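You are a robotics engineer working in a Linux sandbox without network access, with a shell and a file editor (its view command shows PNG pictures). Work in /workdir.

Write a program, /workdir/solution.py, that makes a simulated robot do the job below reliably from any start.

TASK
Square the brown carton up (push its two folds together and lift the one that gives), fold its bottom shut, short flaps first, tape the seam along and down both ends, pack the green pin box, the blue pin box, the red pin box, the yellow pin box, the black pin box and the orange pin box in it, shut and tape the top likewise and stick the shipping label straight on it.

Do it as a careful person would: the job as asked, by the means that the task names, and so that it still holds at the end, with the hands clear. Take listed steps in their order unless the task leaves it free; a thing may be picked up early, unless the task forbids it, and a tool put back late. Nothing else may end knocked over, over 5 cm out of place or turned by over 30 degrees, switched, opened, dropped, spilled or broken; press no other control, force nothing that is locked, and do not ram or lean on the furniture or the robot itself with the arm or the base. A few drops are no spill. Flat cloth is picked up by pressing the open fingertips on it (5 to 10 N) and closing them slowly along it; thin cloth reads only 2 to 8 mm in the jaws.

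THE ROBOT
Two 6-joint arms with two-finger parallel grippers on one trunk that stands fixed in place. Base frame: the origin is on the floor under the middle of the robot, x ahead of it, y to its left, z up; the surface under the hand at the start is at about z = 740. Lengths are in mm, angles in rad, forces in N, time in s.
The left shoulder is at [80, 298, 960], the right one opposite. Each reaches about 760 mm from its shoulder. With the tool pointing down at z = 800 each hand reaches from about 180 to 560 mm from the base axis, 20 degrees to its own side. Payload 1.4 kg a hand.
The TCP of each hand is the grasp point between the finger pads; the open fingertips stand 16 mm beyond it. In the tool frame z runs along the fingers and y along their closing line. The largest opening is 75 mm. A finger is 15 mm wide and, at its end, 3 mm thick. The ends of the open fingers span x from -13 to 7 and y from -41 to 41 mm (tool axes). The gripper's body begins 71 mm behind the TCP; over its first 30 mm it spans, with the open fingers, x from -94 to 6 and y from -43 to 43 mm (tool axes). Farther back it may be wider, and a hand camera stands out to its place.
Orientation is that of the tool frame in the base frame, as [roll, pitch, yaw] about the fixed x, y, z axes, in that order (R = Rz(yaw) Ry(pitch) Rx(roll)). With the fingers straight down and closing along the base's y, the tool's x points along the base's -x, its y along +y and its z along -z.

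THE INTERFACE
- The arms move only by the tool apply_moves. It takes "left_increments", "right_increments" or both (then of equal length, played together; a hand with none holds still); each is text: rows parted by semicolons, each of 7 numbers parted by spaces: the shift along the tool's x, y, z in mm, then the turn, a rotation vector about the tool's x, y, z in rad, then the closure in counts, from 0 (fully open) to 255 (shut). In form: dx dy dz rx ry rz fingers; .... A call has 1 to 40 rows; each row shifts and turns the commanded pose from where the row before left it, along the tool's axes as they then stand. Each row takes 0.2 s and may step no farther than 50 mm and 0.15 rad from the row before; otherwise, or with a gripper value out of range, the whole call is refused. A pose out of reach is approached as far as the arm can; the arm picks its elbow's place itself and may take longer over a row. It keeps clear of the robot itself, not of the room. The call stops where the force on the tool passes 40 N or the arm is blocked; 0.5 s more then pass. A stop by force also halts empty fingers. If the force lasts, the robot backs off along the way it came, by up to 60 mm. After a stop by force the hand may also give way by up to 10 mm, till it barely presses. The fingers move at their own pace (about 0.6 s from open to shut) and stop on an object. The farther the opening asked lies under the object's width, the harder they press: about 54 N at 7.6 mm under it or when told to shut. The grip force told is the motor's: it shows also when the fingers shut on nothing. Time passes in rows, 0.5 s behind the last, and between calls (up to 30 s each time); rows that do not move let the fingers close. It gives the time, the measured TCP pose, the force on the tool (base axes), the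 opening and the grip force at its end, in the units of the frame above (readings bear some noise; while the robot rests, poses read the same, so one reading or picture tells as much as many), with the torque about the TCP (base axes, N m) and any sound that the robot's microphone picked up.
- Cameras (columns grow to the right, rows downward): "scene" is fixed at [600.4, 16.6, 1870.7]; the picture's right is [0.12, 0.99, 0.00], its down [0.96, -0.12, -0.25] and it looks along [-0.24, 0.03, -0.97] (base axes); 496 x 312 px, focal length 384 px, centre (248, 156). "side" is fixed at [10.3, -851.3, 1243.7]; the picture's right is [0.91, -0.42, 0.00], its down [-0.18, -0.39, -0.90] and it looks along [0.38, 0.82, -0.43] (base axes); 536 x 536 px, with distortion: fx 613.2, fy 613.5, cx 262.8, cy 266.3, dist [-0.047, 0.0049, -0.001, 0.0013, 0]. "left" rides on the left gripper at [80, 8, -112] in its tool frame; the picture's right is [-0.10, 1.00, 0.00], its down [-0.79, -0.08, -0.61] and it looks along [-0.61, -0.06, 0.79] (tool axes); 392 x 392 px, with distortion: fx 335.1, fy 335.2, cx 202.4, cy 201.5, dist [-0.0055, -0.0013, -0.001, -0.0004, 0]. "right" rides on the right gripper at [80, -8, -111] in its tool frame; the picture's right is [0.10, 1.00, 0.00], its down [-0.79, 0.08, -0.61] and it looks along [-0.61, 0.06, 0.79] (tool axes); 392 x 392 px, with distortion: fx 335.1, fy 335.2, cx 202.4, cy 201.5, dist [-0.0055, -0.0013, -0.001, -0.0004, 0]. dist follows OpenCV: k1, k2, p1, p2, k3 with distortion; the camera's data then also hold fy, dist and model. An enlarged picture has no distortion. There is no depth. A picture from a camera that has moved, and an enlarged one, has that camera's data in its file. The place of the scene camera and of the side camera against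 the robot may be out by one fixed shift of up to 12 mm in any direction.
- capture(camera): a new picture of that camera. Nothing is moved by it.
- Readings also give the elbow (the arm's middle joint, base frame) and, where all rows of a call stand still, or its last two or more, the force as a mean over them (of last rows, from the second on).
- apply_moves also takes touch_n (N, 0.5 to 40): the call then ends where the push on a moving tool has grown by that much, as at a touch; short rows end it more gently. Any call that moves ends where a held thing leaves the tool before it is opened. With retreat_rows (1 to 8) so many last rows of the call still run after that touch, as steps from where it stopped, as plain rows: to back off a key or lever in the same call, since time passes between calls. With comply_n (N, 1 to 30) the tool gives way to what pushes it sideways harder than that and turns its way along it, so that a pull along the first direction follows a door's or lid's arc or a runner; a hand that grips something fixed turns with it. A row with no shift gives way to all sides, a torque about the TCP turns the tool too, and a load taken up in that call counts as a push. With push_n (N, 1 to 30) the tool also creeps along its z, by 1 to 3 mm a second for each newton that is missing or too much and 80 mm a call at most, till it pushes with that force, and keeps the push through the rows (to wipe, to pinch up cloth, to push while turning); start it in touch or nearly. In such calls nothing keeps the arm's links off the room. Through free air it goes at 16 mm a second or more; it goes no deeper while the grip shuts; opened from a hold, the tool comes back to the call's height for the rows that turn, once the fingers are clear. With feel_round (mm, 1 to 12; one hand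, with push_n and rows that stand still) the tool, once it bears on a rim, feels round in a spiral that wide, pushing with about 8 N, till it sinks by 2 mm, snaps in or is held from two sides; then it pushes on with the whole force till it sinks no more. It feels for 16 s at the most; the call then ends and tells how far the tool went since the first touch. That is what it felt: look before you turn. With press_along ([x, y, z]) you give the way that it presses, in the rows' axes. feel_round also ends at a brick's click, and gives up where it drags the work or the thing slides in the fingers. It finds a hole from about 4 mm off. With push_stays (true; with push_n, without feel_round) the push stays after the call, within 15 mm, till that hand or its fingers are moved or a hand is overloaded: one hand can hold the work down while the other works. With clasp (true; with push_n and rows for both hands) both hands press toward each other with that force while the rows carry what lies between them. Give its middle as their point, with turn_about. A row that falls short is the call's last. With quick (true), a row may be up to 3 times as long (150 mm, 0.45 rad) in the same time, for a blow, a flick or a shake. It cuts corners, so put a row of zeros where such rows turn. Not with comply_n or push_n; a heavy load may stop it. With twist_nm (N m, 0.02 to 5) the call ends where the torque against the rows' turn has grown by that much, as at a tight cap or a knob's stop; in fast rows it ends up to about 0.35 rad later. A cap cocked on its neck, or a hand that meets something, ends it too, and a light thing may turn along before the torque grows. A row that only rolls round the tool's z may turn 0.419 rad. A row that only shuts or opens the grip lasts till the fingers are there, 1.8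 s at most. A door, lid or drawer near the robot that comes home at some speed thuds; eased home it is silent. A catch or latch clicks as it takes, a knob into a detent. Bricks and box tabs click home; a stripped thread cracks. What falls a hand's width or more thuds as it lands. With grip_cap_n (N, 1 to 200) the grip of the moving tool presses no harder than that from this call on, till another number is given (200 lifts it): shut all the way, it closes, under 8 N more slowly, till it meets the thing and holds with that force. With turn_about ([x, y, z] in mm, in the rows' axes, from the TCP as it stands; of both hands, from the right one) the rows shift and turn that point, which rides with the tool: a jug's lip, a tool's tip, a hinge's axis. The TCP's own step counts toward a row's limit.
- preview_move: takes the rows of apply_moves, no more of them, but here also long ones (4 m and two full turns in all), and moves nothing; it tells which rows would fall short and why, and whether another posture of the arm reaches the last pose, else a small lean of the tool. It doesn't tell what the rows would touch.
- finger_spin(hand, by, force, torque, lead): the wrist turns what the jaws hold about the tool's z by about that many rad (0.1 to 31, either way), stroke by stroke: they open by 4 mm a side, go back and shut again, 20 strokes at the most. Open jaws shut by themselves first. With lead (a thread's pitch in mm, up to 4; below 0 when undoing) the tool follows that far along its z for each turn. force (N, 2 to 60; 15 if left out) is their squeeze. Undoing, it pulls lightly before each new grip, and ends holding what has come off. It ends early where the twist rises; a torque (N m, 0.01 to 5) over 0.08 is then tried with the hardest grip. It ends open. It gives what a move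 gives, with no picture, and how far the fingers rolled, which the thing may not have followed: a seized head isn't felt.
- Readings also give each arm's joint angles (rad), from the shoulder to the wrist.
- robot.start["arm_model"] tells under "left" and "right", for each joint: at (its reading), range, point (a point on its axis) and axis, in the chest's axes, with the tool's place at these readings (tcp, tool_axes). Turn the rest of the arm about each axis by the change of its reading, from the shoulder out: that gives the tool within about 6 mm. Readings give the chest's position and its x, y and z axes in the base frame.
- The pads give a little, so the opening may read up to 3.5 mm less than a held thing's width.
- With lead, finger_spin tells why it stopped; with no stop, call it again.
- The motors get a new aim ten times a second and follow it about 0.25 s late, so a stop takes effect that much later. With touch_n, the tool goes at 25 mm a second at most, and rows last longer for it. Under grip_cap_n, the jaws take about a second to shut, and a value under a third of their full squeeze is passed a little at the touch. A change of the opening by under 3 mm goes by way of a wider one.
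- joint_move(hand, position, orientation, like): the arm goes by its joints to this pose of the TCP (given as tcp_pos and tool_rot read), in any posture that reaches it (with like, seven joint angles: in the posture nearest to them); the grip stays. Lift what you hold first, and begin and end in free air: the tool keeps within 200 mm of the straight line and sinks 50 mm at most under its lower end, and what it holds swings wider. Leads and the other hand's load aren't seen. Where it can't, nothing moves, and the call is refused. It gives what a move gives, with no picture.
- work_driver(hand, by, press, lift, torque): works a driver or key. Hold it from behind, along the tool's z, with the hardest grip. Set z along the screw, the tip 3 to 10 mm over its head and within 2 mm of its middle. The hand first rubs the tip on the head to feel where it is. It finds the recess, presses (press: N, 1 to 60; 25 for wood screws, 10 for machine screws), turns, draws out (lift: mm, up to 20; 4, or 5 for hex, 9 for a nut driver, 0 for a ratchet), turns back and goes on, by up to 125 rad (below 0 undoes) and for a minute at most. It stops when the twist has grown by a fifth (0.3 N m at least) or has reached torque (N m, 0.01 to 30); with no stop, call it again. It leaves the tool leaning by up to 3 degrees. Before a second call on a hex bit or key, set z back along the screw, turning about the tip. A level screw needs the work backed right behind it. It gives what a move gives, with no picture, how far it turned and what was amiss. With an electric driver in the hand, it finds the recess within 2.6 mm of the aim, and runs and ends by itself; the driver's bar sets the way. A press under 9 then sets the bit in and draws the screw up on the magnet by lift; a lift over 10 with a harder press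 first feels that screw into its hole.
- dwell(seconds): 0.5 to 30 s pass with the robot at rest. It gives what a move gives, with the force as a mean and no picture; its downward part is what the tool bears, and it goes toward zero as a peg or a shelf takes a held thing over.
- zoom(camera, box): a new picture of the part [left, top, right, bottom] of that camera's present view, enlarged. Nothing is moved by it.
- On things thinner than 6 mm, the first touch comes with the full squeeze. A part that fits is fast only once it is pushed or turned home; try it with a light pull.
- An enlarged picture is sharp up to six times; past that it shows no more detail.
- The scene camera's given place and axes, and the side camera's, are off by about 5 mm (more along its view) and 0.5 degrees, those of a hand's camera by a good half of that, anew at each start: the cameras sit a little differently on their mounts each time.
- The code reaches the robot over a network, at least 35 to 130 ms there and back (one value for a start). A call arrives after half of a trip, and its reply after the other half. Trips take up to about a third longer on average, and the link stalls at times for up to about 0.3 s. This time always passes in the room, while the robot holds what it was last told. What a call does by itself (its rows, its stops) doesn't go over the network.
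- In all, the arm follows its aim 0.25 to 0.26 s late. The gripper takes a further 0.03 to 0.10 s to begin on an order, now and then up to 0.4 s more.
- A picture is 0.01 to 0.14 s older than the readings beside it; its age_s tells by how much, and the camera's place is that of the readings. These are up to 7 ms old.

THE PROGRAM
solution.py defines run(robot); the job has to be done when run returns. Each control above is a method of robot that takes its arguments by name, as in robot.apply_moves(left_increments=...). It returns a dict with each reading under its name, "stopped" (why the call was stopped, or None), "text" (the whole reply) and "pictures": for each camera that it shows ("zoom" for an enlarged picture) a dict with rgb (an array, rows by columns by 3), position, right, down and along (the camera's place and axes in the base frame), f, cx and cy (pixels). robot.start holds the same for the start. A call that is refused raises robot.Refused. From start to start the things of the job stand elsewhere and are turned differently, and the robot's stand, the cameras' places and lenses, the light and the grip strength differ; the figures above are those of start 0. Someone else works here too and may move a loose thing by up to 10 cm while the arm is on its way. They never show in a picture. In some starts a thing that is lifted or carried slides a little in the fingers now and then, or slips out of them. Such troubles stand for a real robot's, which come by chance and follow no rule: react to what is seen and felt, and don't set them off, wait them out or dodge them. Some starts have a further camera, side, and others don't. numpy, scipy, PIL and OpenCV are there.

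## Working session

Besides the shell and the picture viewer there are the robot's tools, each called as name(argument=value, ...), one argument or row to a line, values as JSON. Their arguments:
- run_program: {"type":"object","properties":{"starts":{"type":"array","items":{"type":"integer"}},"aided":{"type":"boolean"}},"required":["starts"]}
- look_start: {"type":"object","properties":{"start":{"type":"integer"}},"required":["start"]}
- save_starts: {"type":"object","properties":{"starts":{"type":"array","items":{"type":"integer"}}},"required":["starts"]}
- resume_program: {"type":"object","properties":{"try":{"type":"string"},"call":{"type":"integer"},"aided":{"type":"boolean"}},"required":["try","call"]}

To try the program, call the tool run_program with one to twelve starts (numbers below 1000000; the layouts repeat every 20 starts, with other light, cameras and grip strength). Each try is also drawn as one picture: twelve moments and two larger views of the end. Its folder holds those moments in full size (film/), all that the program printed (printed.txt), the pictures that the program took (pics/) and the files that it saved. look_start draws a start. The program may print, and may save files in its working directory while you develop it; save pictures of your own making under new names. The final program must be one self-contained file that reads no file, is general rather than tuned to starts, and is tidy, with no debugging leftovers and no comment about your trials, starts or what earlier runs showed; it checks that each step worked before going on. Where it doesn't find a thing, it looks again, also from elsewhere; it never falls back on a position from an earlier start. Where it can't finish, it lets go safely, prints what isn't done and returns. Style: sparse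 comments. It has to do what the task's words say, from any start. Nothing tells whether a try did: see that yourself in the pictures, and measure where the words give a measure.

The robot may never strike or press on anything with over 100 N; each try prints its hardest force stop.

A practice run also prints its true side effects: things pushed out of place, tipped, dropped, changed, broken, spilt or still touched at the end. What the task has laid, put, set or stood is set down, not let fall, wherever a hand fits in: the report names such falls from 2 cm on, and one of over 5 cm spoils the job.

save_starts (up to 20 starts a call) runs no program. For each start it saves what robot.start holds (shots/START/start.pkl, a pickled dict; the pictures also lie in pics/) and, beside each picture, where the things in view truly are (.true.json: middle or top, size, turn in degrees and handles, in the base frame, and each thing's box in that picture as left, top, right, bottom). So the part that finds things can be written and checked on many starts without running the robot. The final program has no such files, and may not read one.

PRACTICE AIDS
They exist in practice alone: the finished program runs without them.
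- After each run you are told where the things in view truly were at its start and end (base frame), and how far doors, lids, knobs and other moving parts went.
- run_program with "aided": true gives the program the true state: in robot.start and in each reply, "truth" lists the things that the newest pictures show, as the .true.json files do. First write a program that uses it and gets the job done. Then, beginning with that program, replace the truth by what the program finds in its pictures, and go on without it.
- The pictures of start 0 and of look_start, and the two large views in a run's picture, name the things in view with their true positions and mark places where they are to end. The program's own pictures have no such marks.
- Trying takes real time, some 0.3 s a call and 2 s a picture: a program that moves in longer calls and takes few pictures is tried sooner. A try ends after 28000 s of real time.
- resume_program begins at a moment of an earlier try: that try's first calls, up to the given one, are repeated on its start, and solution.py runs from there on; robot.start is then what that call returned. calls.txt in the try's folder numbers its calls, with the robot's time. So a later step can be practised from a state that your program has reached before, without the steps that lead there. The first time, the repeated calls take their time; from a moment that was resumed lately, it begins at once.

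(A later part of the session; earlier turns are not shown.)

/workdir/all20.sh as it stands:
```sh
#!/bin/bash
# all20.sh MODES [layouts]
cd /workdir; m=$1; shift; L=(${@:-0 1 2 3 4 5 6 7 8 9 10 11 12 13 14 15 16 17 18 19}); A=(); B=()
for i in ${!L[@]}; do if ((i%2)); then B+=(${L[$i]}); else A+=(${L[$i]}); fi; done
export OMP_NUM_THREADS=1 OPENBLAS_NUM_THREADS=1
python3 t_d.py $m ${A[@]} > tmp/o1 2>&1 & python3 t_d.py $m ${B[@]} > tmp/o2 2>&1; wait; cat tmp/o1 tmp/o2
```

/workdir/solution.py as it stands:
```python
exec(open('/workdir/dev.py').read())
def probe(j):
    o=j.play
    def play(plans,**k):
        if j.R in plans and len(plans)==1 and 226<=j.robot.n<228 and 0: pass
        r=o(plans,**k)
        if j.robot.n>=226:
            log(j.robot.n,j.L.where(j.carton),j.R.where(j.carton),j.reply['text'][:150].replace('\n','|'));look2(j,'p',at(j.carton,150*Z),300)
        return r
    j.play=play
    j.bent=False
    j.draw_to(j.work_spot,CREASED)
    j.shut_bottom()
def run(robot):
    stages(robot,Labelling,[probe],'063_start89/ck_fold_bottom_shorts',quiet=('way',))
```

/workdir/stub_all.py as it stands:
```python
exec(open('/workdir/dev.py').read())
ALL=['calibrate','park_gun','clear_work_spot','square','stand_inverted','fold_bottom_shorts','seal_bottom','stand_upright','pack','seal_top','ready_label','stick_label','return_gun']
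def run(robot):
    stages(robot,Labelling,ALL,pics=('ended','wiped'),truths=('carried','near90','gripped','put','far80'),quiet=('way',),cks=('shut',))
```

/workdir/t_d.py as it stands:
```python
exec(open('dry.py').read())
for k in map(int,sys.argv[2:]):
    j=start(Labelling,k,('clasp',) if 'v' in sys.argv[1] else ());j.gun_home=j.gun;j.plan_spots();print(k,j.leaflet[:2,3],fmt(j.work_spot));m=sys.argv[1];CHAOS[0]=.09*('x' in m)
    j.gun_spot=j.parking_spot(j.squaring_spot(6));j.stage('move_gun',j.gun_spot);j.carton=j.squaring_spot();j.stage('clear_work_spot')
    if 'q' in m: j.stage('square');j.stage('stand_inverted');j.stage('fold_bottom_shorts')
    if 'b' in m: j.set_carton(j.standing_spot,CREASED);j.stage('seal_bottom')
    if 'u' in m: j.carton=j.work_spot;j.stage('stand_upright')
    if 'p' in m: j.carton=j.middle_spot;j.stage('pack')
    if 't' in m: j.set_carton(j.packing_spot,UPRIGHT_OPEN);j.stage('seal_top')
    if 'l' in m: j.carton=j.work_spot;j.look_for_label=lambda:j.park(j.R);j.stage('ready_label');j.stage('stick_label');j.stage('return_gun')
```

View /workdir/tmp/m.png

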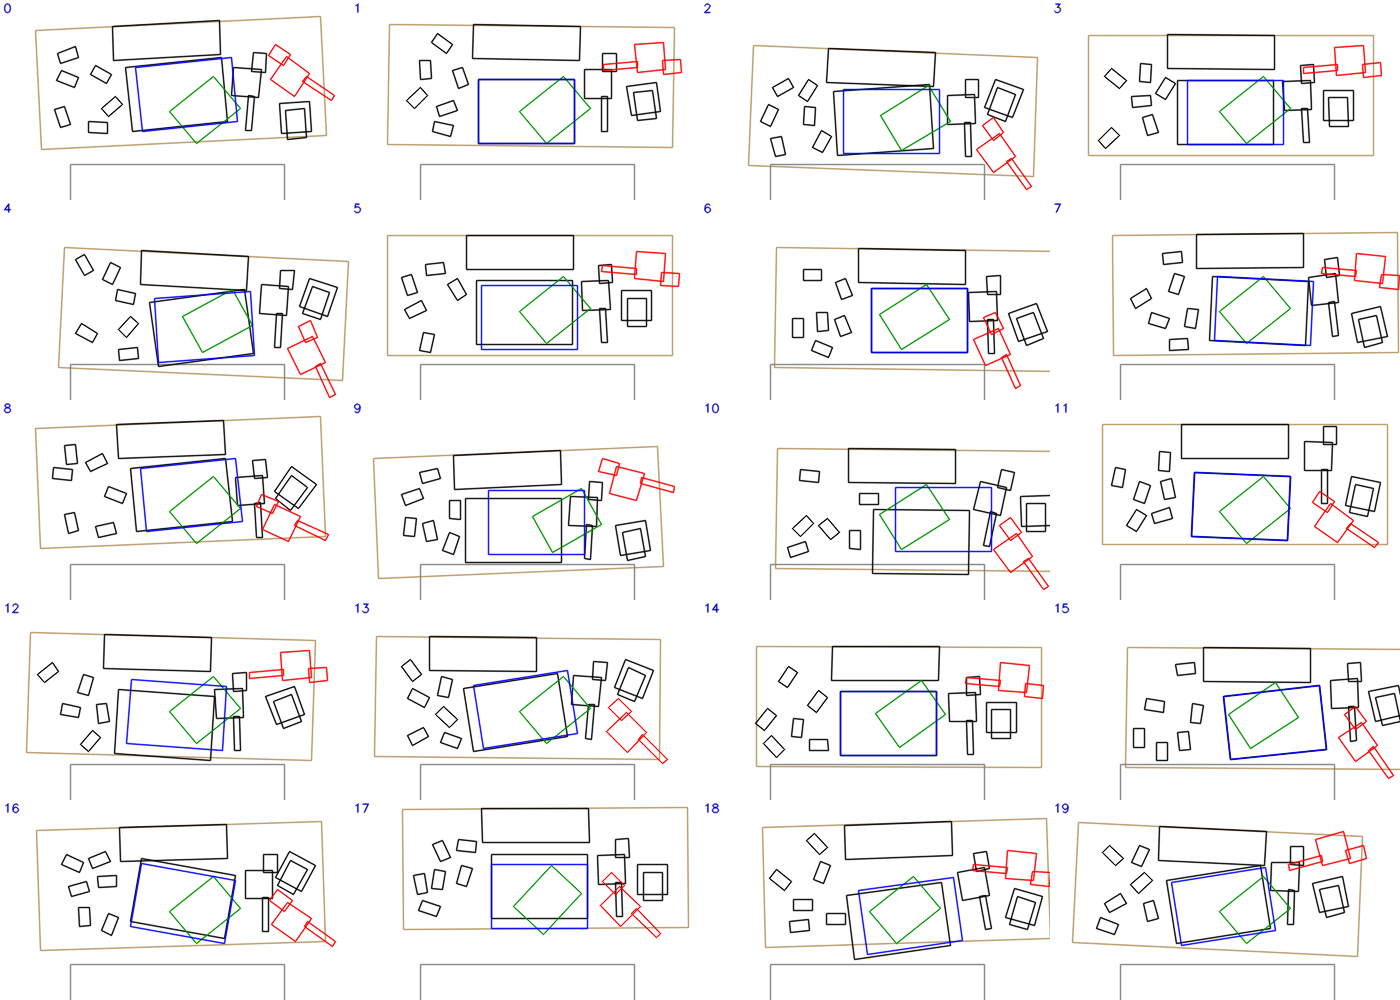

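```bash
cd /workdir
timeout 500 ./all20.sh qbuptl 6 8 10 11 12 2>&1 | cut -c1-200 | tail -30; cp stub_all.py solution.py
```

```text
6 [ 486.7 -138. ] <353,-147,740|32.5>
   square 71s cpu1 l:black=-4@open_flat:175
   seal_bottom 165s cpu1 arms=32@end_strip:100/5,28 r:gun=-0@grip_gun:132
   seal_top 180s cpu1 arms=-8@shut_top:620/24,27 r:gun=-0@grip_gun:132
   stick_label 68s cpu0 r:label=-7@take_label:47
10 [487.  -96.9] <353,-147,740|32.6>
   seal_bottom 167s cpu1 arms=31@end_strip:103/5,28 r:gun=-0@grip_gun:132
   seal_top 181s cpu1 arms=-8@shut_top:620/24,27 r:gun=-0@let_go_gun:174
   stick_label 69s cpu0 r:label=-7@take_label:47
12 [540.1  82.5] <380,-110,740|39.0>
   seal_bottom 166s cpu1 arms=32@end_strip:115/21,32 r:gun=-6@let_go_gun:174
   seal_top 176s cpu1 arms=-15@shut_top:620/24,27 r:gun=-6@let_go_gun:174
   stick_label 66s cpu0 r:label=-4@take_label:47
8 [594.   23.2] <380,-110,740|39.0>
   square 65s cpu1 l:green=-3@open_flat:175
   seal_bottom 169s cpu1 arms=32@end_strip:115/21,32 r:gun=-6@let_go_gun:174
   seal_top 183s cpu1 arms=-8@shut_top:620/24,27 r:gun=-6@grip_gun:134
   stick_label 70s cpu0 r:label=-4@take_label:47
11 [587.  -28.3] <380,-110,740|39.0>
   move_gun 24s cpu0 r:wall=-14@take_gun:159
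   square 66s cpu1 l:red=-4@open_flat:175
   seal_bottom 170s cpu1 arms=32@end_strip:115/21,32 r:gun=-6@let_go_gun:174
   seal_top 184s cpu1 arms=-15@shut_top:620/24,27 l:table=2@tape:130 r:gun=-6@let_go_gun:174
   stick_label 68s cpu0 r:label=-4@take_label:47
   return_gun 24s cpu0 r:wall=-14@lay_gun:167
```

run_program(
  starts=[86,88,90,91,93,92,109,84,99,81,94,100],
  aided=true,
)

```text
start 86: the program ran to its end; ended at 1112 s after 677 calls; force stops 0; side effects: none; picture: runs/065_start86/film.png
truly, at the start (base frame, mm): brown carton middle [339.0, -93.0, 742.0], turned -90.0 degrees; pin box middle [318.0, 136.0, 755.0], turned 20.0 degrees; brown carton inside top [297.0, -93.0, 823.0], turned -90.0 degrees; pin box middle [225.0, 219.0, 755.0], turned -111.0 degrees; pin box middle [309.0, 316.0, 755.0], turned -179.0 degrees; pin box middle [521.0, 259.0, 755.0], turned 89.0 degrees; pin box middle [466.0, 135.0, 755.0], turned -159.0 degrees; pin box middle [334.0, 217.0, 755.0], turned 4.0 degrees; shipping label middle [307.0, -613.0, 815.0], turned -69.0 degrees; brown carton left wall middle [340.0, -63.0, 748.0], turned to 2.0 degrees (shut 90.0, open 0.0); brown carton left bottom flap middle [255.0, -63.0, 748.0], turned to 0.0 degrees (shut 90.0, open 0.0); brown carton front bottom flap middle [251.0, -93.0, 742.0], turned to 0.0 degrees (shut 90.0, open 0.0); brown carton left top flap middle [424.0, -63.0, 748.0], turned to 0.0 degrees (shut 90.0, open 0.0); brown carton front top flap middle [428.0, -94.0, 742.0], turned to 0.0 degrees (shut 90.0, open 0.0); brown carton back wall middle [339.0, -253.0, 751.0], turned to 178.0 degrees (shut 90.0, open 0.0); carton leaflet middle [562.0, -139.0, 885.0],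 turned -91.0 degrees
truly, at the end (base frame, mm): brown carton middle [421.0, -42.0, 790.0], turned -90.0 degrees; pin box middle [371.0, -112.0, 762.0], turned -88.0 degrees; brown carton inside top [339.0, -42.0, 748.0], turned -90.0 degrees; pin box middle [370.0, -23.0, 761.0], turned 91.0 degrees; pin box middle [310.0, -115.0, 762.0], turned 90.0 degrees; pin box middle [309.0, -22.0, 761.0], turned 92.0 degrees; pin box middle [369.0, -56.0, 792.0], turned 91.0 degrees; pin box middle [308.0, -59.0, 792.0], turned -88.0 degrees; shipping label middle [301.0, -37.0, 840.0], turned 1.0 degrees; label feeder middle [332.0, -604.0, 777.0], turned -69.0 degrees; red tape gun middle [374.0, -442.0, 769.0], turned 2.0 degrees
truly, parts that move: brown carton left wall turns from 90 (shut) to 0 (open) degrees: 2 at the start, 2 to 99.6 on the way, 87.8 at the end; brown carton left bottom flap turns from 90 (shut) to 0 (open) degrees: 0 at the start, 0 to 172 on the way, 89.7 at the end; brown carton front bottom flap turns from 90 (shut) to 0 (open) degrees: 0 at the start, -8.8 to 90.4 on the way, 90 at the end; brown carton left top flap turns from 90 (shut) to 0 (open) degrees: 0 at the start, -1.3 to 91 on the way, 89.7 at the end; brown carton front top flap turns from 90 (shut) to 0 (open) degrees: 0 at the start, -3.1 to 90.3 on the way, 90 at the end; brown carton back wall turns from 90 (shut) to 0 (open) degrees: 178 at the start, 45 to 178 on the way, 92.2 at the end; brown carton right bottom flap turns from 90 (shut) to 0 (open) degrees: -0 at the start, -0 to 171.1 on the way, 89.7 at the end; brown carton back bottom flap turns from 90 (shut) to 0 (open) degrees: 0 at the start, -14.3 to 90.4 on the way, 90 at the end

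start 88: the program ran to its end; ended at 1090 s after 662 calls; force stops 0; side effects: none; picture: runs/065_start88/film.png
truly, at the start (base frame, mm): brown carton middle [432.0, 64.0, 742.0], turned -84.0 degrees; pin box middle [439.0, 248.0, 755.0], turned -112.0 degrees; brown carton inside top [390.0, 60.0, 823.0], turned -84.0 degrees; pin box middle [300.0, 286.0, 755.0], turned 104.0 degrees; pin box middle [569.0, 325.0, 755.0], turned -63.0 degrees; pin box middle [329.0, 424.0, 755.0], turned 13.0 degrees; pin box middle [523.0, 459.0, 755.0], turned 85.0 degrees; pin box middle [602.0, 427.0, 755.0], turned -174.0 degrees; shipping label middle [448.0, -456.0, 815.0], turned -126.0 degrees; brown carton front bottom flap middle [343.0, 55.0, 742.0], turned to 0.0 degrees (shut 90.0, open 0.0); brown carton left bottom flap middle [344.0, 85.0, 748.0], turned to 0.0 degrees (shut 90.0, open 0.0); brown carton back bottom flap middle [359.0, -104.0, 751.0], turned to 0.0 degrees (shut 90.0, open 0.0); brown carton right bottom flap middle [366.0, -134.0, 745.0], turned to -0.0 degrees (shut 90.0, open 0.0); brown carton left wall middle [429.0, 94.0, 748.0], turned to 2.0 degrees (shut 90.0, open 0.0); brown carton back wall middle [448.0, -95.0, 751.0], turned to 178.0 degrees (shut 90.0, open 0.0); brown carton right wall middle [451.0, -125.0, 745.0], turned to 2.0 degrees (shut 90.0, open 0.0)
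truly, at the end (base frame, mm): brown carton middle [465.0, -47.0, 790.0], turned -89.0 degrees; pin box middle [418.0, -122.0, 762.0], turned -89.0 degrees; brown carton inside top [383.0, -49.0, 748.0], turned -89.0 degrees; pin box middle [413.0, -27.0, 761.0], turned 92.0 degrees; pin box middle [354.0, -116.0, 762.0], turned -91.0 degrees; pin box middle [350.0, -31.0, 761.0], turned -88.0 degrees; pin box middle [414.0, -47.0, 790.0], turned -89.0 degrees; pin box middle [354.0, -66.0, 792.0], turned 92.0 degrees; shipping label middle [344.0, -49.0, 840.0], turned 1.0 degrees; label feeder middle [469.0, -471.0, 777.0], turned -126.0 degrees; red tape gun middle [418.0, -303.0, 769.0], turned 4.0 degrees
truly, parts that move: brown carton front bottom flap turns from 90 (shut) to 0 (open) degrees: 0 at the start, -8 to 90.5 on the way, 90 at the end; brown carton left bottom flap turns from 90 (shut) to 0 (open) degrees: 0 at the start, 0 to 171.4 on the way, 89.7 at the end; brown carton back bottom flap turns from 90 (shut) to 0 (open) degrees: 0 at the start, -15.6 to 90.5 on the way, 90 at the end; brown carton right bottom flap turns from 90 (shut) to 0 (open) degrees: -0 at the start, -0 to 171.1 on the way, 89.7 at the end; brown carton left wall turns from 90 (shut) to 0 (open) degrees: 2 at the start, 2 to 99.3 on the way, 88.2 at the end; brown carton back wall turns from 90 (shut) to 0 (open) degrees: 178 at the start, 45 to 178 on the way, 91.8 at the end; brown carton right wall turns from 90 (shut) to 0 (open) degrees: 2 at the start, 2 to 135 on the way, 88.2 at the end; brown carton left top flap turns from 90 (shut) to 0 (open) degrees: 0 at the start, -1.4 to 91.1 on the way, 89.7 at the end

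start 90: the program ran to its end; ended at 1297 s after 791 calls; force stops 0; side effects: none; picture: runs/065_start90/film.png
truly, at the start (base frame, mm): pin box middle [309.0, 196.0, 755.0], turned -140.0 degrees; brown carton inside top [215.0, -90.0, 823.0], turned -91.0 degrees; pin box middle [227.0, 318.0, 755.0], turned -71.0 degrees; pin box middle [266.0, 92.0, 755.0], turned 180.0 degrees; pin box middle [320.0, 297.0, 755.0], turned -46.0 degrees; pin box middle [427.0, 37.0, 755.0], turned 91.0 degrees; pin box middle [519.0, 273.0, 755.0], turned 84.0 degrees; shipping label middle [354.0, -628.0, 815.0], turned -90.0 degrees; brown carton left top flap middle [342.0, -62.0, 748.0], turned to 0.0 degrees (shut 90.0, open 0.0); brown carton front top flap middle [346.0, -92.0, 742.0], turned to 0.0 degrees (shut 90.0, open 0.0); brown carton left wall middle [257.0, -60.0, 748.0], turned to 2.0 degrees (shut 90.0, open 0.0); brown carton left bottom flap middle [172.0, -59.0, 748.0], turned to 0.0 degrees (shut 90.0, open 0.0); brown carton back top flap middle [343.0, -252.0, 751.0], turned to 0.0 degrees (shut 90.0, open 0.0); carton leaflet middle [561.0, -98.0, 885.0], turned -91.0 degrees; brown carton back wall middle [254.0, -250.0, 751.0], turned to 178.0 degrees (shut 90.0, open 0.0); brown carton right wall middle [254.0, -281.0, 745.0], turned to 2.0 degrees (shut 90.0, open 0.0)
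truly, at the end (base frame, mm): pin box middle [373.0, -103.0, 762.0], turned 91.0 degrees; brown carton inside top [334.0, -43.0, 748.0], turned -85.0 degrees; pin box middle [312.0, -104.0, 762.0], turned -89.0 degrees; pin box middle [298.0, -22.0, 761.0], turned -86.0 degrees; pin box middle [370.0, -52.0, 792.0], turned 96.0 degrees; pin box middle [306.0, -55.0, 792.0], turned -83.0 degrees; shipping label middle [301.0, -37.0, 840.0], turned 4.0 degrees; label feeder middle [380.0, -627.0, 777.0], turned -90.0 degrees; red tape gun middle [393.0, -446.0, 769.0], turned -12.0 degrees
truly, parts that move: brown carton left top flap turns from 90 (shut) to 0 (open) degrees: 0 at the start, -1.3 to 90 on the way, 89.7 at the end; brown carton front top flap turns from 90 (shut) to 0 (open) degrees: 0 at the start, -3.3 to 90.3 on the way, 90 at the end; brown carton left wall turns from 90 (shut) to 0 (open) degrees: 2 at the start, 2 to 135 on the way, 91.3 at the end; brown carton left bottom flap turns from 90 (shut) to 0 (open) degrees: 0 at the start, 0 to 172 on the way, 89.7 at the end; brown carton back top flap turns from 90 (shut) to 0 (open) degrees: 0 at the start, -1.4 to 90.3 on the way, 90 at the end; brown carton back wall turns from 90 (shut) to 0 (open) degrees: 178 at the start, 45 to 178 on the way, 88.7 at the end; brown carton right wall turns from 90 (shut) to 0 (open) degrees: 2 at the start, 2 to 135 on the way, 91.3 at the end; brown carton right bottom flap turns from 90 (shut) to 0 (open) degrees: -0 at the start, -0 to 170.6 on the way, 89.7 at the end

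start 91: the program ran to its end; ended at 1003 s after 629 calls; force stops 0; side effects: none; picture: runs/065_start91/film.png
truly, at the start (base frame, mm): brown carton middle [397.0, 26.0, 742.0], turned -92.0 degrees; pin box middle [357.0, 262.0, 755.0], turned 107.0 degrees; brown carton inside top [355.0, 27.0, 823.0], turned -92.0 degrees; pin box middle [337.0, 364.0, 755.0], turned 147.0 degrees; pin box middle [463.0, 238.0, 755.0], turned -167.0 degrees; pin box middle [574.0, 253.0, 755.0], turned -2.0 degrees; pin box middle [450.0, 342.0, 755.0], turned 161.0 degrees; pin box middle [510.0, 435.0, 755.0], turned 169.0 degrees; shipping label middle [418.0, -536.0, 815.0], turned -102.0 degrees; brown carton front bottom flap middle [308.0, 28.0, 742.0], turned to 0.0 degrees (shut 90.0, open 0.0); brown carton left bottom flap middle [313.0, 58.0, 748.0], turned to 0.0 degrees (shut 90.0, open 0.0); brown carton back bottom flap middle [304.0, -131.0, 751.0], turned to 0.0 degrees (shut 90.0, open 0.0); brown carton right bottom flap middle [307.0, -162.0, 745.0], turned to -0.0 degrees (shut 90.0, open 0.0); brown carton left wall middle [398.0, 56.0, 748.0], turned to 2.0 degrees (shut 90.0, open 0.0); brown carton back wall middle [393.0, -134.0, 751.0], turned to 178.0 degrees (shut 90.0, open 0.0); brown carton right wall middle [392.0, -164.0, 745.0], turned to 2.0 degrees (shut 90.0, open 0.0)
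truly, at the end (base frame, mm): brown carton middle [451.0, -39.0, 790.0], turned -88.0 degrees; pin box middle [403.0, -105.0, 762.0], turned 93.0 degrees; brown carton inside top [369.0, -41.0, 748.0], turned -88.0 degrees; pin box middle [400.0, -17.0, 762.0], turned 94.0 degrees; pin box middle [340.0, -119.0, 762.0], turned 93.0 degrees; pin box middle [337.0, -18.0, 762.0], turned -88.0 degrees; pin box middle [400.0, -53.0, 792.0], turned 93.0 degrees; pin box middle [337.0, -45.0, 789.0], turned 93.0 degrees; shipping label middle [337.0, -39.0, 840.0], turned 1.0 degrees; label feeder middle [443.0, -541.0, 777.0], turned -102.0 degrees
truly, parts that move: brown carton front bottom flap turns from 90 (shut) to 0 (open) degrees: 0 at the start, -10.2 to 90.5 on the way, 90 at the end; brown carton left bottom flap turns from 90 (shut) to 0 (open) degrees: 0 at the start, 0 to 171.9 on the way, 89.7 at the end; brown carton back bottom flap turns from 90 (shut) to 0 (open) degrees: 0 at the start, -18.1 to 90.5 on the way, 90 at the end; brown carton right bottom flap turns from 90 (shut) to 0 (open) degrees: -0 at the start, -0 to 172 on the way, 89.7 at the end; brown carton left wall turns from 90 (shut) to 0 (open) degrees: 2 at the start, 2 to 101.1 on the way, 87.6 at the end; brown carton back wall turns from 90 (shut) to 0 (open) degrees: 178 at the start, 45 to 178 on the way, 92.4 at the end; brown carton right wall turns from 90 (shut) to 0 (open) degrees: 2 at the start, 2 to 135 on the way, 87.6 at the end; brown carton left top flap turns from 90 (shut) to 0 (open) degrees: 0 at the start, -1.5 to 91.3 on the way, 89.7 at the end

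start 93: the program ran to its end; ended at 1260 s after 745 calls; force stops 1, the hardest at 40 N; side effects: none; picture: runs/065_start93/film.png
truly, at the start (base frame, mm): brown carton middle [358.0, 127.0, 742.0], turned -81.0 degrees; pin box middle [258.0, 306.0, 755.0], turned -110.0 degrees; brown carton inside top [317.0, 121.0, 823.0], turned -81.0 degrees; pin box middle [275.0, 438.0, 755.0], turned -63.0 degrees; pin box middle [352.0, 324.0, 755.0], turned -133.0 degrees; pin box middle [429.0, 436.0, 755.0], turned 61.0 degrees; pin box middle [471.0, 329.0, 755.0], turned -12.0 degrees; pin box middle [538.0, 463.0, 755.0], turned -144.0 degrees; shipping label middle [481.0, -416.0, 815.0], turned -112.0 degrees; brown carton back bottom flap middle [295.0, -45.0, 751.0], turned to 0.0 degrees (shut 90.0, open 0.0); brown carton front bottom flap middle [270.0, 113.0, 742.0], turned to 0.0 degrees (shut 90.0, open 0.0); brown carton back wall middle [383.0, -31.0, 751.0], turned to 178.0 degrees (shut 90.0, open 0.0); brown carton left bottom flap middle [270.0, 144.0, 748.0], turned to 0.0 degrees (shut 90.0, open 0.0); brown carton left wall middle [354.0, 157.0, 748.0], turned to 2.0 degrees (shut 90.0, open 0.0); brown carton back top flap middle [471.0, -17.0, 751.0], turned to 0.0 degrees (shut 90.0, open 0.0); brown carton front top flap middle [446.0, 141.0, 742.0], turned to 0.0 degrees (shut 90.0, open 0.0)
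truly, at the end (base frame, mm): brown carton middle [421.0, -38.0, 790.0], turned -90.0 degrees; pin box middle [373.0, -113.0, 762.0], turned 93.0 degrees; brown carton inside top [340.0, -39.0, 748.0], turned -90.0 degrees; pin box middle [371.0, -18.0, 761.0], turned 92.0 degrees; pin box middle [311.0, -108.0, 762.0], turned 90.0 degrees; pin box middle [308.0, -22.0, 761.0], turned -88.0 degrees; pin box middle [372.0, -39.0, 790.0], turned -87.0 degrees; pin box middle [311.0, -59.0, 792.0], turned 92.0 degrees; shipping label middle [301.0, -35.0, 841.0], turned 0.0 degrees; label feeder middle [505.0, -426.0, 777.0], turned -112.0 degrees
truly, parts that move: brown carton back bottom flap turns from 90 (shut) to 0 (open) degrees: 0 at the start, -14.6 to 90.5 on the way, 90 at the end; brown carton front bottom flap turns from 90 (shut) to 0 (open) degrees: 0 at the start, -8.4 to 90.5 on the way, 90 at the end; brown carton back wall turns from 90 (shut) to 0 (open) degrees: 178 at the start, 45 to 178 on the way, 92.4 at the end; brown carton left bottom flap turns from 90 (shut) to 0 (open) degrees: 0 at the start, 0 to 172 on the way, 89.7 at the end; brown carton left wall turns from 90 (shut) to 0 (open) degrees: 2 at the start, 2 to 135 on the way, 87.6 at the end; brown carton back top flap turns from 90 (shut) to 0 (open) degrees: 0 at the start, -1.3 to 90.3 on the way, 90 at the end; brown carton front top flap turns from 90 (shut) to 0 (open) degrees: 0 at the start, -3.9 to 90.3 on the way, 90 at the end; brown carton left top flap turns from 90 (shut) to 0 (open) degrees: 0 at the start, -1.4 to 91 on the way, 89.7 at the end

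start 92: the program ran to its end; ended at 1078 s after 664 calls; force stops 0; side effects: none; picture: runs/065_start92/film.png
truly, at the start (base frame, mm): brown carton middle [329.0, 134.0, 742.0], turned -94.0 degrees; pin box middle [259.0, 349.0, 755.0], turned -42.0 degrees; brown carton inside top [287.0, 137.0, 823.0], turned -94.0 degrees; pin box middle [303.0, 535.0, 755.0], turned -102.0 degrees; pin box middle [368.0, 302.0, 755.0], turned -172.0 degrees; pin box middle [379.0, 430.0, 755.0], turned 80.0 degrees; pin box middle [482.0, 370.0, 755.0], turned -17.0 degrees; pin box middle [530.0, 520.0, 755.0], turned -52.0 degrees; shipping label middle [376.0, -434.0, 815.0], turned -70.0 degrees; brown carton back bottom flap middle [230.0, -20.0, 751.0], turned to 0.0 degrees (shut 90.0, open 0.0); brown carton back wall middle [319.0, -25.0, 751.0], turned to 178.0 degrees (shut 90.0, open 0.0); brown carton front bottom flap middle [240.0, 140.0, 742.0], turned to 0.0 degrees (shut 90.0, open 0.0); brown carton left bottom flap middle [246.0, 169.0, 748.0], turned to 0.0 degrees (shut 90.0, open 0.0); brown carton right bottom flap middle [232.0, -50.0, 745.0], turned to -0.0 degrees (shut 90.0, open 0.0); brown carton left wall middle [331.0, 164.0, 748.0], turned to 2.0 degrees (shut 90.0, open 0.0); brown carton right wall middle [317.0, -56.0, 745.0], turned to 2.0 degrees (shut 90.0, open 0.0)
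truly, at the end (base frame, mm): brown carton middle [417.0, -32.0, 790.0], turned -87.0 degrees; pin box middle [373.0, -107.0, 762.0], turned -87.0 degrees; brown carton inside top [336.0, -36.0, 748.0], turned -87.0 degrees; pin box middle [366.0, -14.0, 761.0], turned 92.0 degrees; pin box middle [310.0, -106.0, 762.0], turned 91.0 degrees; pin box middle [302.0, -16.0, 761.0], turned -86.0 degrees; pin box middle [368.0, -33.0, 790.0], turned -87.0 degrees; pin box middle [305.0, -48.0, 792.0], turned 94.0 degrees; shipping label middle [307.0, -36.0, 841.0], turned 1.0 degrees; label feeder middle [401.0, -425.0, 777.0], turned -70.0 degrees
truly, parts that move: brown carton back bottom flap turns from 90 (shut) to 0 (open) degrees: 0 at the start, -17.3 to 90.4 on the way, 90 at the end; brown carton back wall turns from 90 (shut) to 0 (open) degrees: 178 at the start, 45 to 178 on the way, 91.1 at the end; brown carton front bottom flap turns from 90 (shut) to 0 (open) degrees: 0 at the start, -5.6 to 90.5 on the way, 90 at the end; brown carton left bottom flap turns from 90 (shut) to 0 (open) degrees: 0 at the start, 0 to 171.1 on the way, 89.7 at the end; brown carton right bottom flap turns from 90 (shut) to 0 (open) degrees: -0 at the start, -0 to 171.8 on the way, 89.7 at the end; brown carton left wall turns from 90 (shut) to 0 (open) degrees: 2 at the start, 2 to 101.6 on the way, 88.9 at the end; brown carton right wall turns from 90 (shut) to 0 (open) degrees: 2 at the start, 2 to 135 on the way, 88.9 at the end; brown carton left top flap turns from 90 (shut) to 0 (open) degrees: 0 at the start, -1.4 to 90.4 on the way, 89.7 at the end

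start 109: the program ran to its end; ended at 555 s after 328 calls; force stops 1, the hardest at 44 N; side effects: pk label feed is still touched; picture: runs/065_start109/film.png
truly, at the start (base frame, mm): brown carton middle [302.0, 130.0, 742.0], turned -90.0 degrees; pin box middle [315.0, 465.0, 755.0], turned -4.0 degrees; brown carton inside top [260.0, 130.0, 823.0], turned -90.0 degrees; pin box middle [385.0, 287.0, 755.0], turned 0.0 degrees; pin box middle [436.0, 457.0, 755.0], turned 110.0 degrees; pin box middle [298.0, 385.0, 755.0], turned 14.0 degrees; pin box middle [250.0, 300.0, 755.0], turned -20.0 degrees; pin box middle [521.0, 387.0, 755.0], turned -75.0 degrees; shipping label middle [246.0, -429.0, 815.0], turned -80.0 degrees; brown carton back wall middle [301.0, -30.0, 751.0], turned to 178.0 degrees (shut 90.0, open 0.0); brown carton back bottom flap middle [212.0, -29.0, 751.0], turned to 0.0 degrees (shut 90.0, open 0.0); brown carton right wall middle [301.0, -60.0, 745.0], turned to 2.0 degrees (shut 90.0, open 0.0); brown carton right bottom flap middle [216.0, -59.0, 745.0], turned to -0.0 degrees (shut 90.0, open 0.0); brown carton back top flap middle [390.0, -30.0, 751.0], turned to 0.0 degrees (shut 90.0, open 0.0); brown carton right top flap middle [386.0, -60.0, 745.0], turned to -0.0 degrees (shut 90.0, open 0.0); brown carton front bottom flap middle [213.0, 131.0, 742.0], turned to 0.0 degrees (shut 90.0, open 0.0)
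truly, at the end (base frame, mm): brown carton middle [331.0, -42.0, 905.0], turned -89.0 degrees; pin box middle [315.0, 465.0, 755.0], turned -4.0 degrees; brown carton inside top [373.0, -41.0, 824.0], turned -89.0 degrees; pin box middle [385.0, 287.0, 755.0], turned 0.0 degrees; pin box middle [436.0, 457.0, 755.0], turned 110.0 degrees; pin box middle [298.0, 385.0, 755.0], turned 14.0 degrees; pin box middle [250.0, 300.0, 755.0], turned -20.0 degrees; pin box middle [521.0, 387.0, 755.0], turned -75.0 degrees; shipping label middle [246.0, -429.0, 815.0], turned -80.0 degrees; brown carton left wall middle [329.0, 67.0, 823.0], turned to 87.6 degrees (shut 90.0, open 0.0); brown carton left top flap middle [244.0, 65.0, 823.0], turned to 0.0 degrees (shut 90.0, open 0.0); brown carton left bottom flap middle [373.0, 27.0, 825.0], turned to 92.2 degrees (shut 90.0, open 0.0); brown carton right wall middle [333.0, -157.0, 823.0], turned to 87.6 degrees (shut 90.0, open 0.0); brown carton right top flap middle [248.0, -158.0, 824.0], turned to 0.1 degrees (shut 90.0, open 0.0); label feeder middle [271.0, -425.0, 777.0], turned -80.0 degrees; brown carton front bottom flap middle [379.0, -41.0, 865.0], turned to 90.3 degrees (shut 90.0, open 0.0)
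truly, parts that move: brown carton back wall turns from 90 (shut) to 0 (open) degrees: 178 at the start, 45 to 178 on the way, 92.4 at the end; brown carton back bottom flap turns from 90 (shut) to 0 (open) degrees: 0 at the start, -18.4 to 90.5 on the way, 90.3 at the end; brown carton right wall turns from 90 (shut) to 0 (open) degrees: 2 at the start, 2 to 135 on the way, 87.6 at the end; brown carton right bottom flap turns from 90 (shut) to 0 (open) degrees: -0 at the start, -0 to 172 on the way, 94.7 at the end; brown carton back top flap turns from 90 (shut) to 0 (open) degrees: 0 at the start, 0 to 1.7 on the way, 1.7 at the end; brown carton right top flap turns from 90 (shut) to 0 (open) degrees: -0 at the start, -0 to 0.1 on the way, 0.1 at the end; brown carton front bottom flap turns from 90 (shut) to 0 (open) degrees: 0 at the start, -6.2 to 90.4 on the way, 90.3 at the end; brown carton left bottom flap turns from 90 (shut) to 0 (open) degrees: 0 at the start, 0 to 172 on the way, 92.2 at the end

start 84: the program ran to its end; ended at 1366 s after 802 calls; force stops 1, the hardest at 46 N; side effects: none; picture: runs/065_start84/film.png
truly, at the start (base frame, mm): brown carton middle [304.0, -27.0, 742.0], turned -82.0 degrees; pin box middle [208.0, 188.0, 755.0], turned 95.0 degrees; brown carton inside top [262.0, -33.0, 823.0], turned -82.0 degrees; pin box middle [288.0, 354.0, 755.0], turned 60.0 degrees; pin box middle [316.0, 188.0, 755.0], turned 138.0 degrees; pin box middle [529.0, 259.0, 755.0], turned -24.0 degrees; pin box middle [435.0, 201.0, 755.0], turned -101.0 degrees; pin box middle [562.0, 366.0, 755.0], turned -151.0 degrees; shipping label middle [413.0, -562.0, 815.0], turned -109.0 degrees; brown carton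 left wall middle [300.0, 3.0, 748.0], turned to 2.0 degrees (shut 90.0, open 0.0); brown carton left bottom flap middle [215.0, -9.0, 748.0], turned to 0.0 degrees (shut 90.0, open 0.0); brown carton front bottom flap middle [216.0, -39.0, 742.0], turned to 0.0 degrees (shut 90.0, open 0.0); brown carton left top flap middle [384.0, 15.0, 748.0], turned to 0.0 degrees (shut 90.0, open 0.0); brown carton front top flap middle [392.0, -15.0, 742.0], turned to 0.0 degrees (shut 90.0, open 0.0); brown carton back wall middle [326.0, -185.0, 751.0], turned to 178.0 degrees (shut 90.0, open 0.0); brown carton back bottom flap middle [238.0, -198.0, 751.0], turned to 0.0 degrees (shut 90.0, open 0.0)
truly, at the end (base frame, mm): brown carton middle [409.0, -47.0, 790.0], turned -88.0 degrees; brown carton inside top [327.0, -49.0, 748.0], turned -88.0 degrees; pin box middle [359.0, -29.0, 761.0], turned -87.0 degrees; pin box middle [300.0, -115.0, 762.0], turned 92.0 degrees; pin box middle [295.0, -31.0, 761.0], turned -86.0 degrees; pin box middle [359.0, -62.0, 792.0], turned 93.0 degrees; pin box middle [297.0, -63.0, 792.0], turned 93.0 degrees; shipping label middle [295.0, -44.0, 840.0], turned 1.0 degrees; red tape gun middle [394.0, -399.0, 769.0], turned -4.0 degrees; label feeder middle [438.0, -571.0, 777.0], turned -109.0 degrees; brown carton right wall middle [330.0, -164.0, 790.0], turned to 87.6 degrees (shut 90.0, open 0.0); brown carton right top flap middle [328.0, -124.0, 834.0], turned to 89.7 degrees (shut 90.0, open 0.0)
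truly, parts that move: brown carton left wall turns from 90 (shut) to 0 (open) degrees: 2 at the start, 2 to 100.6 on the way, 87.6 at the end; brown carton left bottom flap turns from 90 (shut) to 0 (open) degrees: 0 at the start, 0 to 172 on the way, 89.7 at the end; brown carton front bottom flap turns from 90 (shut) to 0 (open) degrees: 0 at the start, -8 to 90.5 on the way, 90 at the end; brown carton left top flap turns from 90 (shut) to 0 (open) degrees: 0 at the start, -1.4 to 93.9 on the way, 89.7 at the end; brown carton front top flap turns from 90 (shut) to 0 (open) degrees: 0 at the start, -5.2 to 90.3 on the way, 90 at the end; brown carton back wall turns from 90 (shut) to 0 (open) degrees: 178 at the start, 45 to 178 on the way, 92.4 at the end; brown carton back bottom flap turns from 90 (shut) to 0 (open) degrees: 0 at the start, -20.9 to 90.5 on the way, 90 at the end; brown carton right wall turns from 90 (shut) to 0 (open) degrees: 2 at the start, 2 to 135 on the way, 87.6 at the end

start 99: the program ran to its end; ended at 1113 s after 672 calls; force stops 0; side effects: none; picture: runs/065_start99/film.png
truly, at the start (base frame, mm): brown carton middle [390.0, 115.0, 742.0], turned -81.0 degrees; pin box middle [376.0, 307.0, 755.0], turned 15.0 degrees; brown carton inside top [349.0, 109.0, 823.0], turned -81.0 degrees; pin box middle [315.0, 480.0, 755.0], turned -110.0 degrees; pin box middle [489.0, 344.0, 755.0], turned 131.0 degrees; pin box middle [407.0, 449.0, 755.0], turned -60.0 degrees; pin box middle [596.0, 347.0, 755.0], turned -26.0 degrees; pin box middle [598.0, 459.0, 755.0], turned -134.0 degrees; shipping label middle [415.0, -419.0, 815.0], turned -77.0 degrees; brown carton back bottom flap middle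 [328.0, -57.0, 751.0], turned to 0.0 degrees (shut 90.0, open 0.0); brown carton front bottom flap middle [303.0, 101.0, 742.0], turned to 0.0 degrees (shut 90.0, open 0.0); brown carton left bottom flap middle [302.0, 131.0, 748.0], turned to 0.0 degrees (shut 90.0, open 0.0); brown carton back wall middle [416.0, -42.0, 751.0], turned to 178.0 degrees (shut 90.0, open 0.0); brown carton left wall middle [386.0, 145.0, 748.0], turned to 2.0 degrees (shut 90.0, open 0.0); brown carton back top flap middle [504.0, -28.0, 751.0], turned to 0.0 degrees (shut 90.0, open 0.0); brown carton front top flap middle [478.0, 130.0, 742.0], turned to 0.0 degrees (shut 90.0, open 0.0)
truly, at the end (base frame, mm): brown carton middle [443.0, -41.0, 790.0], turned -88.0 degrees; pin box middle [396.0, -110.0, 762.0], turned -86.0 degrees; brown carton inside top [361.0, -44.0, 748.0], turned -88.0 degrees; pin box middle [393.0, -24.0, 761.0], turned 92.0 degrees; pin box middle [335.0, -112.0, 762.0], turned 91.0 degrees; pin box middle [331.0, -28.0, 761.0], turned 94.0 degrees; pin box middle [393.0, -56.0, 792.0], turned -87.0 degrees; pin box middle [334.0, -57.0, 792.0], turned 93.0 degrees; shipping label middle [329.0, -45.0, 840.0], turned 1.0 degrees; label feeder middle [441.0, -413.0, 777.0], turned -76.0 degrees
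truly, parts that move: brown carton back bottom flap turns from 90 (shut) to 0 (open) degrees: 0 at the start, -15.6 to 90.4 on the way, 90 at the end; brown carton front bottom flap turns from 90 (shut) to 0 (open) degrees: 0 at the start, -8.4 to 90.4 on the way, 90 at the end; brown carton left bottom flap turns from 90 (shut) to 0 (open) degrees: 0 at the start, 0 to 171.8 on the way, 89.7 at the end; brown carton back wall turns from 90 (shut) to 0 (open) degrees: 178 at the start, 45 to 178 on the way, 92.4 at the end; brown carton left wall turns from 90 (shut) to 0 (open) degrees: 2 at the start, 2 to 135 on the way, 87.6 at the end; brown carton back top flap turns from 90 (shut) to 0 (open) degrees: 0 at the start, -1.5 to 90.3 on the way, 90 at the end; brown carton front top flap turns from 90 (shut) to 0 (open) degrees: 0 at the start, -4.6 to 90.3 on the way, 90 at the end; brown carton left top flap turns from 90 (shut) to 0 (open) degrees: 0 at the start, -1.5 to 90.8 on the way, 89.7 at the end

start 81: the program ran to its end; ended at 1117 s after 701 calls; force stops 0; side effects: none; picture: runs/065_start81/film.png
truly, at the start (base frame, mm): brown carton middle [378.0, 80.0, 742.0], turned -90.0 degrees; pin box middle [650.0, 338.0, 755.0], turned -124.0 degrees; brown carton inside top [336.0, 80.0, 823.0], turned -90.0 degrees; pin box middle [545.0, 404.0, 755.0], turned 3.0 degrees; pin box middle [390.0, 318.0, 755.0], turned 109.0 degrees; pin box middle [310.0, 333.0, 755.0], turned -103.0 degrees; pin box middle [513.0, 264.0, 755.0], turned -161.0 degrees; pin box middle [433.0, 436.0, 755.0], turned -45.0 degrees; shipping label middle [405.0, -471.0, 815.0], turned -82.0 degrees; brown carton back bottom flap middle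 [289.0, -80.0, 751.0], turned to 0.0 degrees (shut 90.0, open 0.0); brown carton right bottom flap middle [293.0, -110.0, 745.0], turned to -0.0 degrees (shut 90.0, open 0.0); brown carton back wall middle [378.0, -80.0, 751.0], turned to 178.0 degrees (shut 90.0, open 0.0); brown carton front bottom flap middle [289.0, 80.0, 742.0], turned to 0.0 degrees (shut 90.0, open 0.0); brown carton left bottom flap middle [293.0, 110.0, 748.0], turned to 0.0 degrees (shut 90.0, open 0.0); brown carton right wall middle [378.0, -110.0, 745.0], turned to 2.0 degrees (shut 90.0, open 0.0); brown carton left wall middle [378.0, 110.0, 748.0], turned to 2.0 degrees (shut 90.0, open 0.0)
truly, at the end (base frame, mm): brown carton middle [451.0, -50.0, 790.0], turned -89.0 degrees; pin box middle [403.0, -114.0, 762.0], turned 92.0 degrees; brown carton inside top [369.0, -51.0, 748.0], turned -89.0 degrees; pin box middle [341.0, -123.0, 762.0], turned -90.0 degrees; pin box middle [401.0, -32.0, 761.0], turned 92.0 degrees; pin box middle [340.0, -34.0, 761.0], turned 91.0 degrees; pin box middle [402.0, -64.0, 792.0], turned 92.0 degrees; pin box middle [342.0, -64.0, 792.0], turned -87.0 degrees; shipping label middle [335.0, -44.0, 840.0], turned 1.0 degrees; label feeder middle [431.0, -467.0, 777.0], turned -82.0 degrees; red tape gun middle [450.0, -291.0, 769.0], turned 1.0 degrees
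truly, parts that move: brown carton back bottom flap turns from 90 (shut) to 0 (open) degrees: 0 at the start, -13.9 to 90.5 on the way, 90 at the end; brown carton right bottom flap turns from 90 (shut) to 0 (open) degrees: -0 at the start, -0 to 170.4 on the way, 89.7 at the end; brown carton back wall turns from 90 (shut) to 0 (open) degrees: 178 at the start, 45 to 178 on the way, 92 at the end; brown carton front bottom flap turns from 90 (shut) to 0 (open) degrees: 0 at the start, -8.9 to 90.5 on the way, 90 at the end; brown carton left bottom flap turns from 90 (shut) to 0 (open) degrees: 0 at the start, 0 to 171.1 on the way, 89.7 at the end; brown carton right wall turns from 90 (shut) to 0 (open) degrees: 2 at the start, 2 to 135 on the way, 88 at the end; brown carton left wall turns from 90 (shut) to 0 (open) degrees: 2 at the start, 2 to 101.5 on the way, 88 at the end; brown carton left top flap turns from 90 (shut) to 0 (open) degrees: 0 at the start, -1.3 to 90 on the way, 89.7 at the end

start 94: the program ran to its end; ended at 1087 s after 677 calls; force stops 0; side effects: none; picture: runs/065_start94/film.png
truly, at the start (base frame, mm): brown carton middle [325.0, 35.0, 742.0], turned -90.0 degrees; pin box middle [240.0, 235.0, 755.0], turned -87.0 degrees; brown carton inside top [283.0, 35.0, 823.0], turned -90.0 degrees; pin box middle [342.0, 446.0, 755.0], turned -37.0 degrees; pin box middle [415.0, 240.0, 755.0], turned 143.0 degrees; pin box middle [308.0, 320.0, 755.0], turned 174.0 degrees; pin box middle [234.0, 413.0, 755.0], turned -136.0 degrees; pin box middle [512.0, 358.0, 755.0], turned 147.0 degrees; shipping label middle [325.0, -495.0, 815.0], turned -90.0 degrees; brown carton left bottom flap middle [240.0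, 65.0, 748.0], turned to 0.0 degrees (shut 90.0, open 0.0); brown carton front bottom flap middle [236.0, 35.0, 742.0], turned to 0.0 degrees (shut 90.0, open 0.0); brown carton left wall middle [325.0, 65.0, 748.0], turned to 2.0 degrees (shut 90.0, open 0.0); brown carton back bottom flap middle [236.0, -125.0, 751.0], turned to 0.0 degrees (shut 90.0, open 0.0); brown carton left top flap middle [410.0, 65.0, 748.0], turned to 0.0 degrees (shut 90.0, open 0.0); brown carton back wall middle [325.0, -125.0, 751.0], turned to 178.0 degrees (shut 90.0, open 0.0); brown carton front top flap middle [414.0, 35.0, 742.0], turned to 0.0 degrees (shut 90.0, open 0.0)
truly, at the end (base frame, mm): brown carton middle [415.0, -34.0, 790.0], turned -91.0 degrees; pin box middle [363.0, -102.0, 762.0], turned -90.0 degrees; brown carton inside top [333.0, -33.0, 748.0], turned -91.0 degrees; pin box middle [365.0, -17.0, 761.0], turned -91.0 degrees; pin box middle [302.0, -109.0, 762.0], turned 90.0 degrees; pin box middle [302.0, -15.0, 761.0], turned 91.0 degrees; pin box middle [363.0, -49.0, 792.0], turned 90.0 degrees; pin box middle [300.0, -35.0, 790.0], turned 90.0 degrees; shipping label middle [300.0, -36.0, 841.0], turned -1.0 degrees; label feeder middle [351.0, -495.0, 777.0], turned -90.0 degrees; red tape gun middle [360.0, -344.0, 769.0], turned 2.0 degrees
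truly, parts that move: brown carton left bottom flap turns from 90 (shut) to 0 (open) degrees: 0 at the start, 0 to 164.6 on the way, 89.7 at the end; brown carton front bottom flap turns from 90 (shut) to 0 (open) degrees: 0 at the start, -10.6 to 90.5 on the way, 90 at the end; brown carton left wall turns from 90 (shut) to 0 (open) degrees: 2 at the start, 2 to 100.4 on the way, 87.6 at the end; brown carton back bottom flap turns from 90 (shut) to 0 (open) degrees: 0 at the start, -22.5 to 90.4 on the way, 90 at the end; brown carton left top flap turns from 90 (shut) to 0 (open) degrees: 0 at the start, -1.3 to 91.5 on the way, 89.7 at the end; brown carton back wall turns from 90 (shut) to 0 (open) degrees: 178 at the start, 45 to 178 on the way, 92.4 at the end; brown carton front top flap turns from 90 (shut) to 0 (open) degrees: 0 at the start, -4.4 to 90.3 on the way, 90 at the end; door lever turns from 0 (shut) to 40 (open) degrees: -0 at the start, -0 to -0 on the way, -0 at the end

start 100: the program ran to its end; ended at 1092 s after 662 calls; force stops 1, the hardest at 40 N; side effects: none; picture: runs/065_start100/film.png
truly, at the start (base frame, mm): brown carton middle [435.0, 87.0, 742.0], turned -84.0 degrees; pin box middle [315.0, 317.0, 755.0], turned -93.0 degrees; brown carton inside top [393.0, 82.0, 823.0], turned -84.0 degrees; pin box middle [354.0, 459.0, 755.0], turned -162.0 degrees; pin box middle [396.0, 262.0, 755.0], turned -49.0 degrees; pin box middle [507.0, 438.0, 755.0], turned -114.0 degrees; pin box middle [524.0, 306.0, 755.0], turned -119.0 degrees; pin box middle [601.0, 437.0, 755.0], turned -71.0 degrees; shipping label middle [326.0, -471.0, 815.0], turned -85.0 degrees; brown carton back bottom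 flap middle [362.0, -81.0, 751.0], turned to 0.0 degrees (shut 90.0, open 0.0); brown carton front bottom flap middle [346.0, 78.0, 742.0], turned to 0.0 degrees (shut 90.0, open 0.0); brown carton left bottom flap middle [347.0, 108.0, 748.0], turned to 0.0 degrees (shut 90.0, open 0.0); brown carton right bottom flap middle [369.0, -111.0, 745.0], turned to -0.0 degrees (shut 90.0, open 0.0); brown carton back wall middle [451.0, -72.0, 751.0], turned to 178.0 degrees (shut 90.0, open 0.0); brown carton left wall middle [432.0, 117.0, 748.0], turned to 2.0 degrees (shut 90.0, open 0.0); brown carton right wall middle [454.0, -103.0, 745.0], turned to 2.0 degrees (shut 90.0, open 0.0)
truly, at the end (base frame, mm): brown carton middle [456.0, -41.0, 790.0], turned -90.0 degrees; pin box middle [409.0, -110.0, 762.0], turned 91.0 degrees; brown carton inside top [374.0, -42.0, 748.0], turned -90.0 degrees; pin box middle [403.0, -23.0, 761.0], turned 91.0 degrees; pin box middle [347.0, -111.0, 762.0], turned -89.0 degrees; pin box middle [342.0, -23.0, 761.0], turned 92.0 degrees; pin box middle [407.0, -60.0, 792.0], turned 91.0 degrees; pin box middle [346.0, -57.0, 792.0], turned 92.0 degrees; shipping label middle [338.0, -35.0, 840.0], turned 1.0 degrees; label feeder middle [352.0, -469.0, 777.0], turned -85.0 degrees
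truly, parts that move: brown carton back bottom flap turns from 90 (shut) to 0 (open) degrees: 0 at the start, -14.6 to 90.5 on the way, 90 at the end; brown carton front bottom flap turns from 90 (shut) to 0 (open) degrees: 0 at the start, -8.7 to 90.5 on the way, 90 at the end; brown carton left bottom flap turns from 90 (shut) to 0 (open) degrees: 0 at the start, 0 to 170.7 on the way, 89.7 at the end; brown carton right bottom flap turns from 90 (shut) to 0 (open) degrees: -0 at the start, -0 to 172 on the way, 89.7 at the end; brown carton back wall turns from 90 (shut) to 0 (open) degrees: 178 at the start, 45 to 178 on the way, 91.2 at the end; brown carton left wall turns from 90 (shut) to 0 (open) degrees: 2 at the start, 2 to 102.9 on the way, 88.8 at the end; brown carton right wall turns from 90 (shut) to 0 (open) degrees: 2 at the start, 2 to 135 on the way, 88.8 at the end; brown carton left top flap turns from 90 (shut) to 0 (open) degrees: 0 at the start, -1.4 to 90.2 on the way, 89.7 at the end
```

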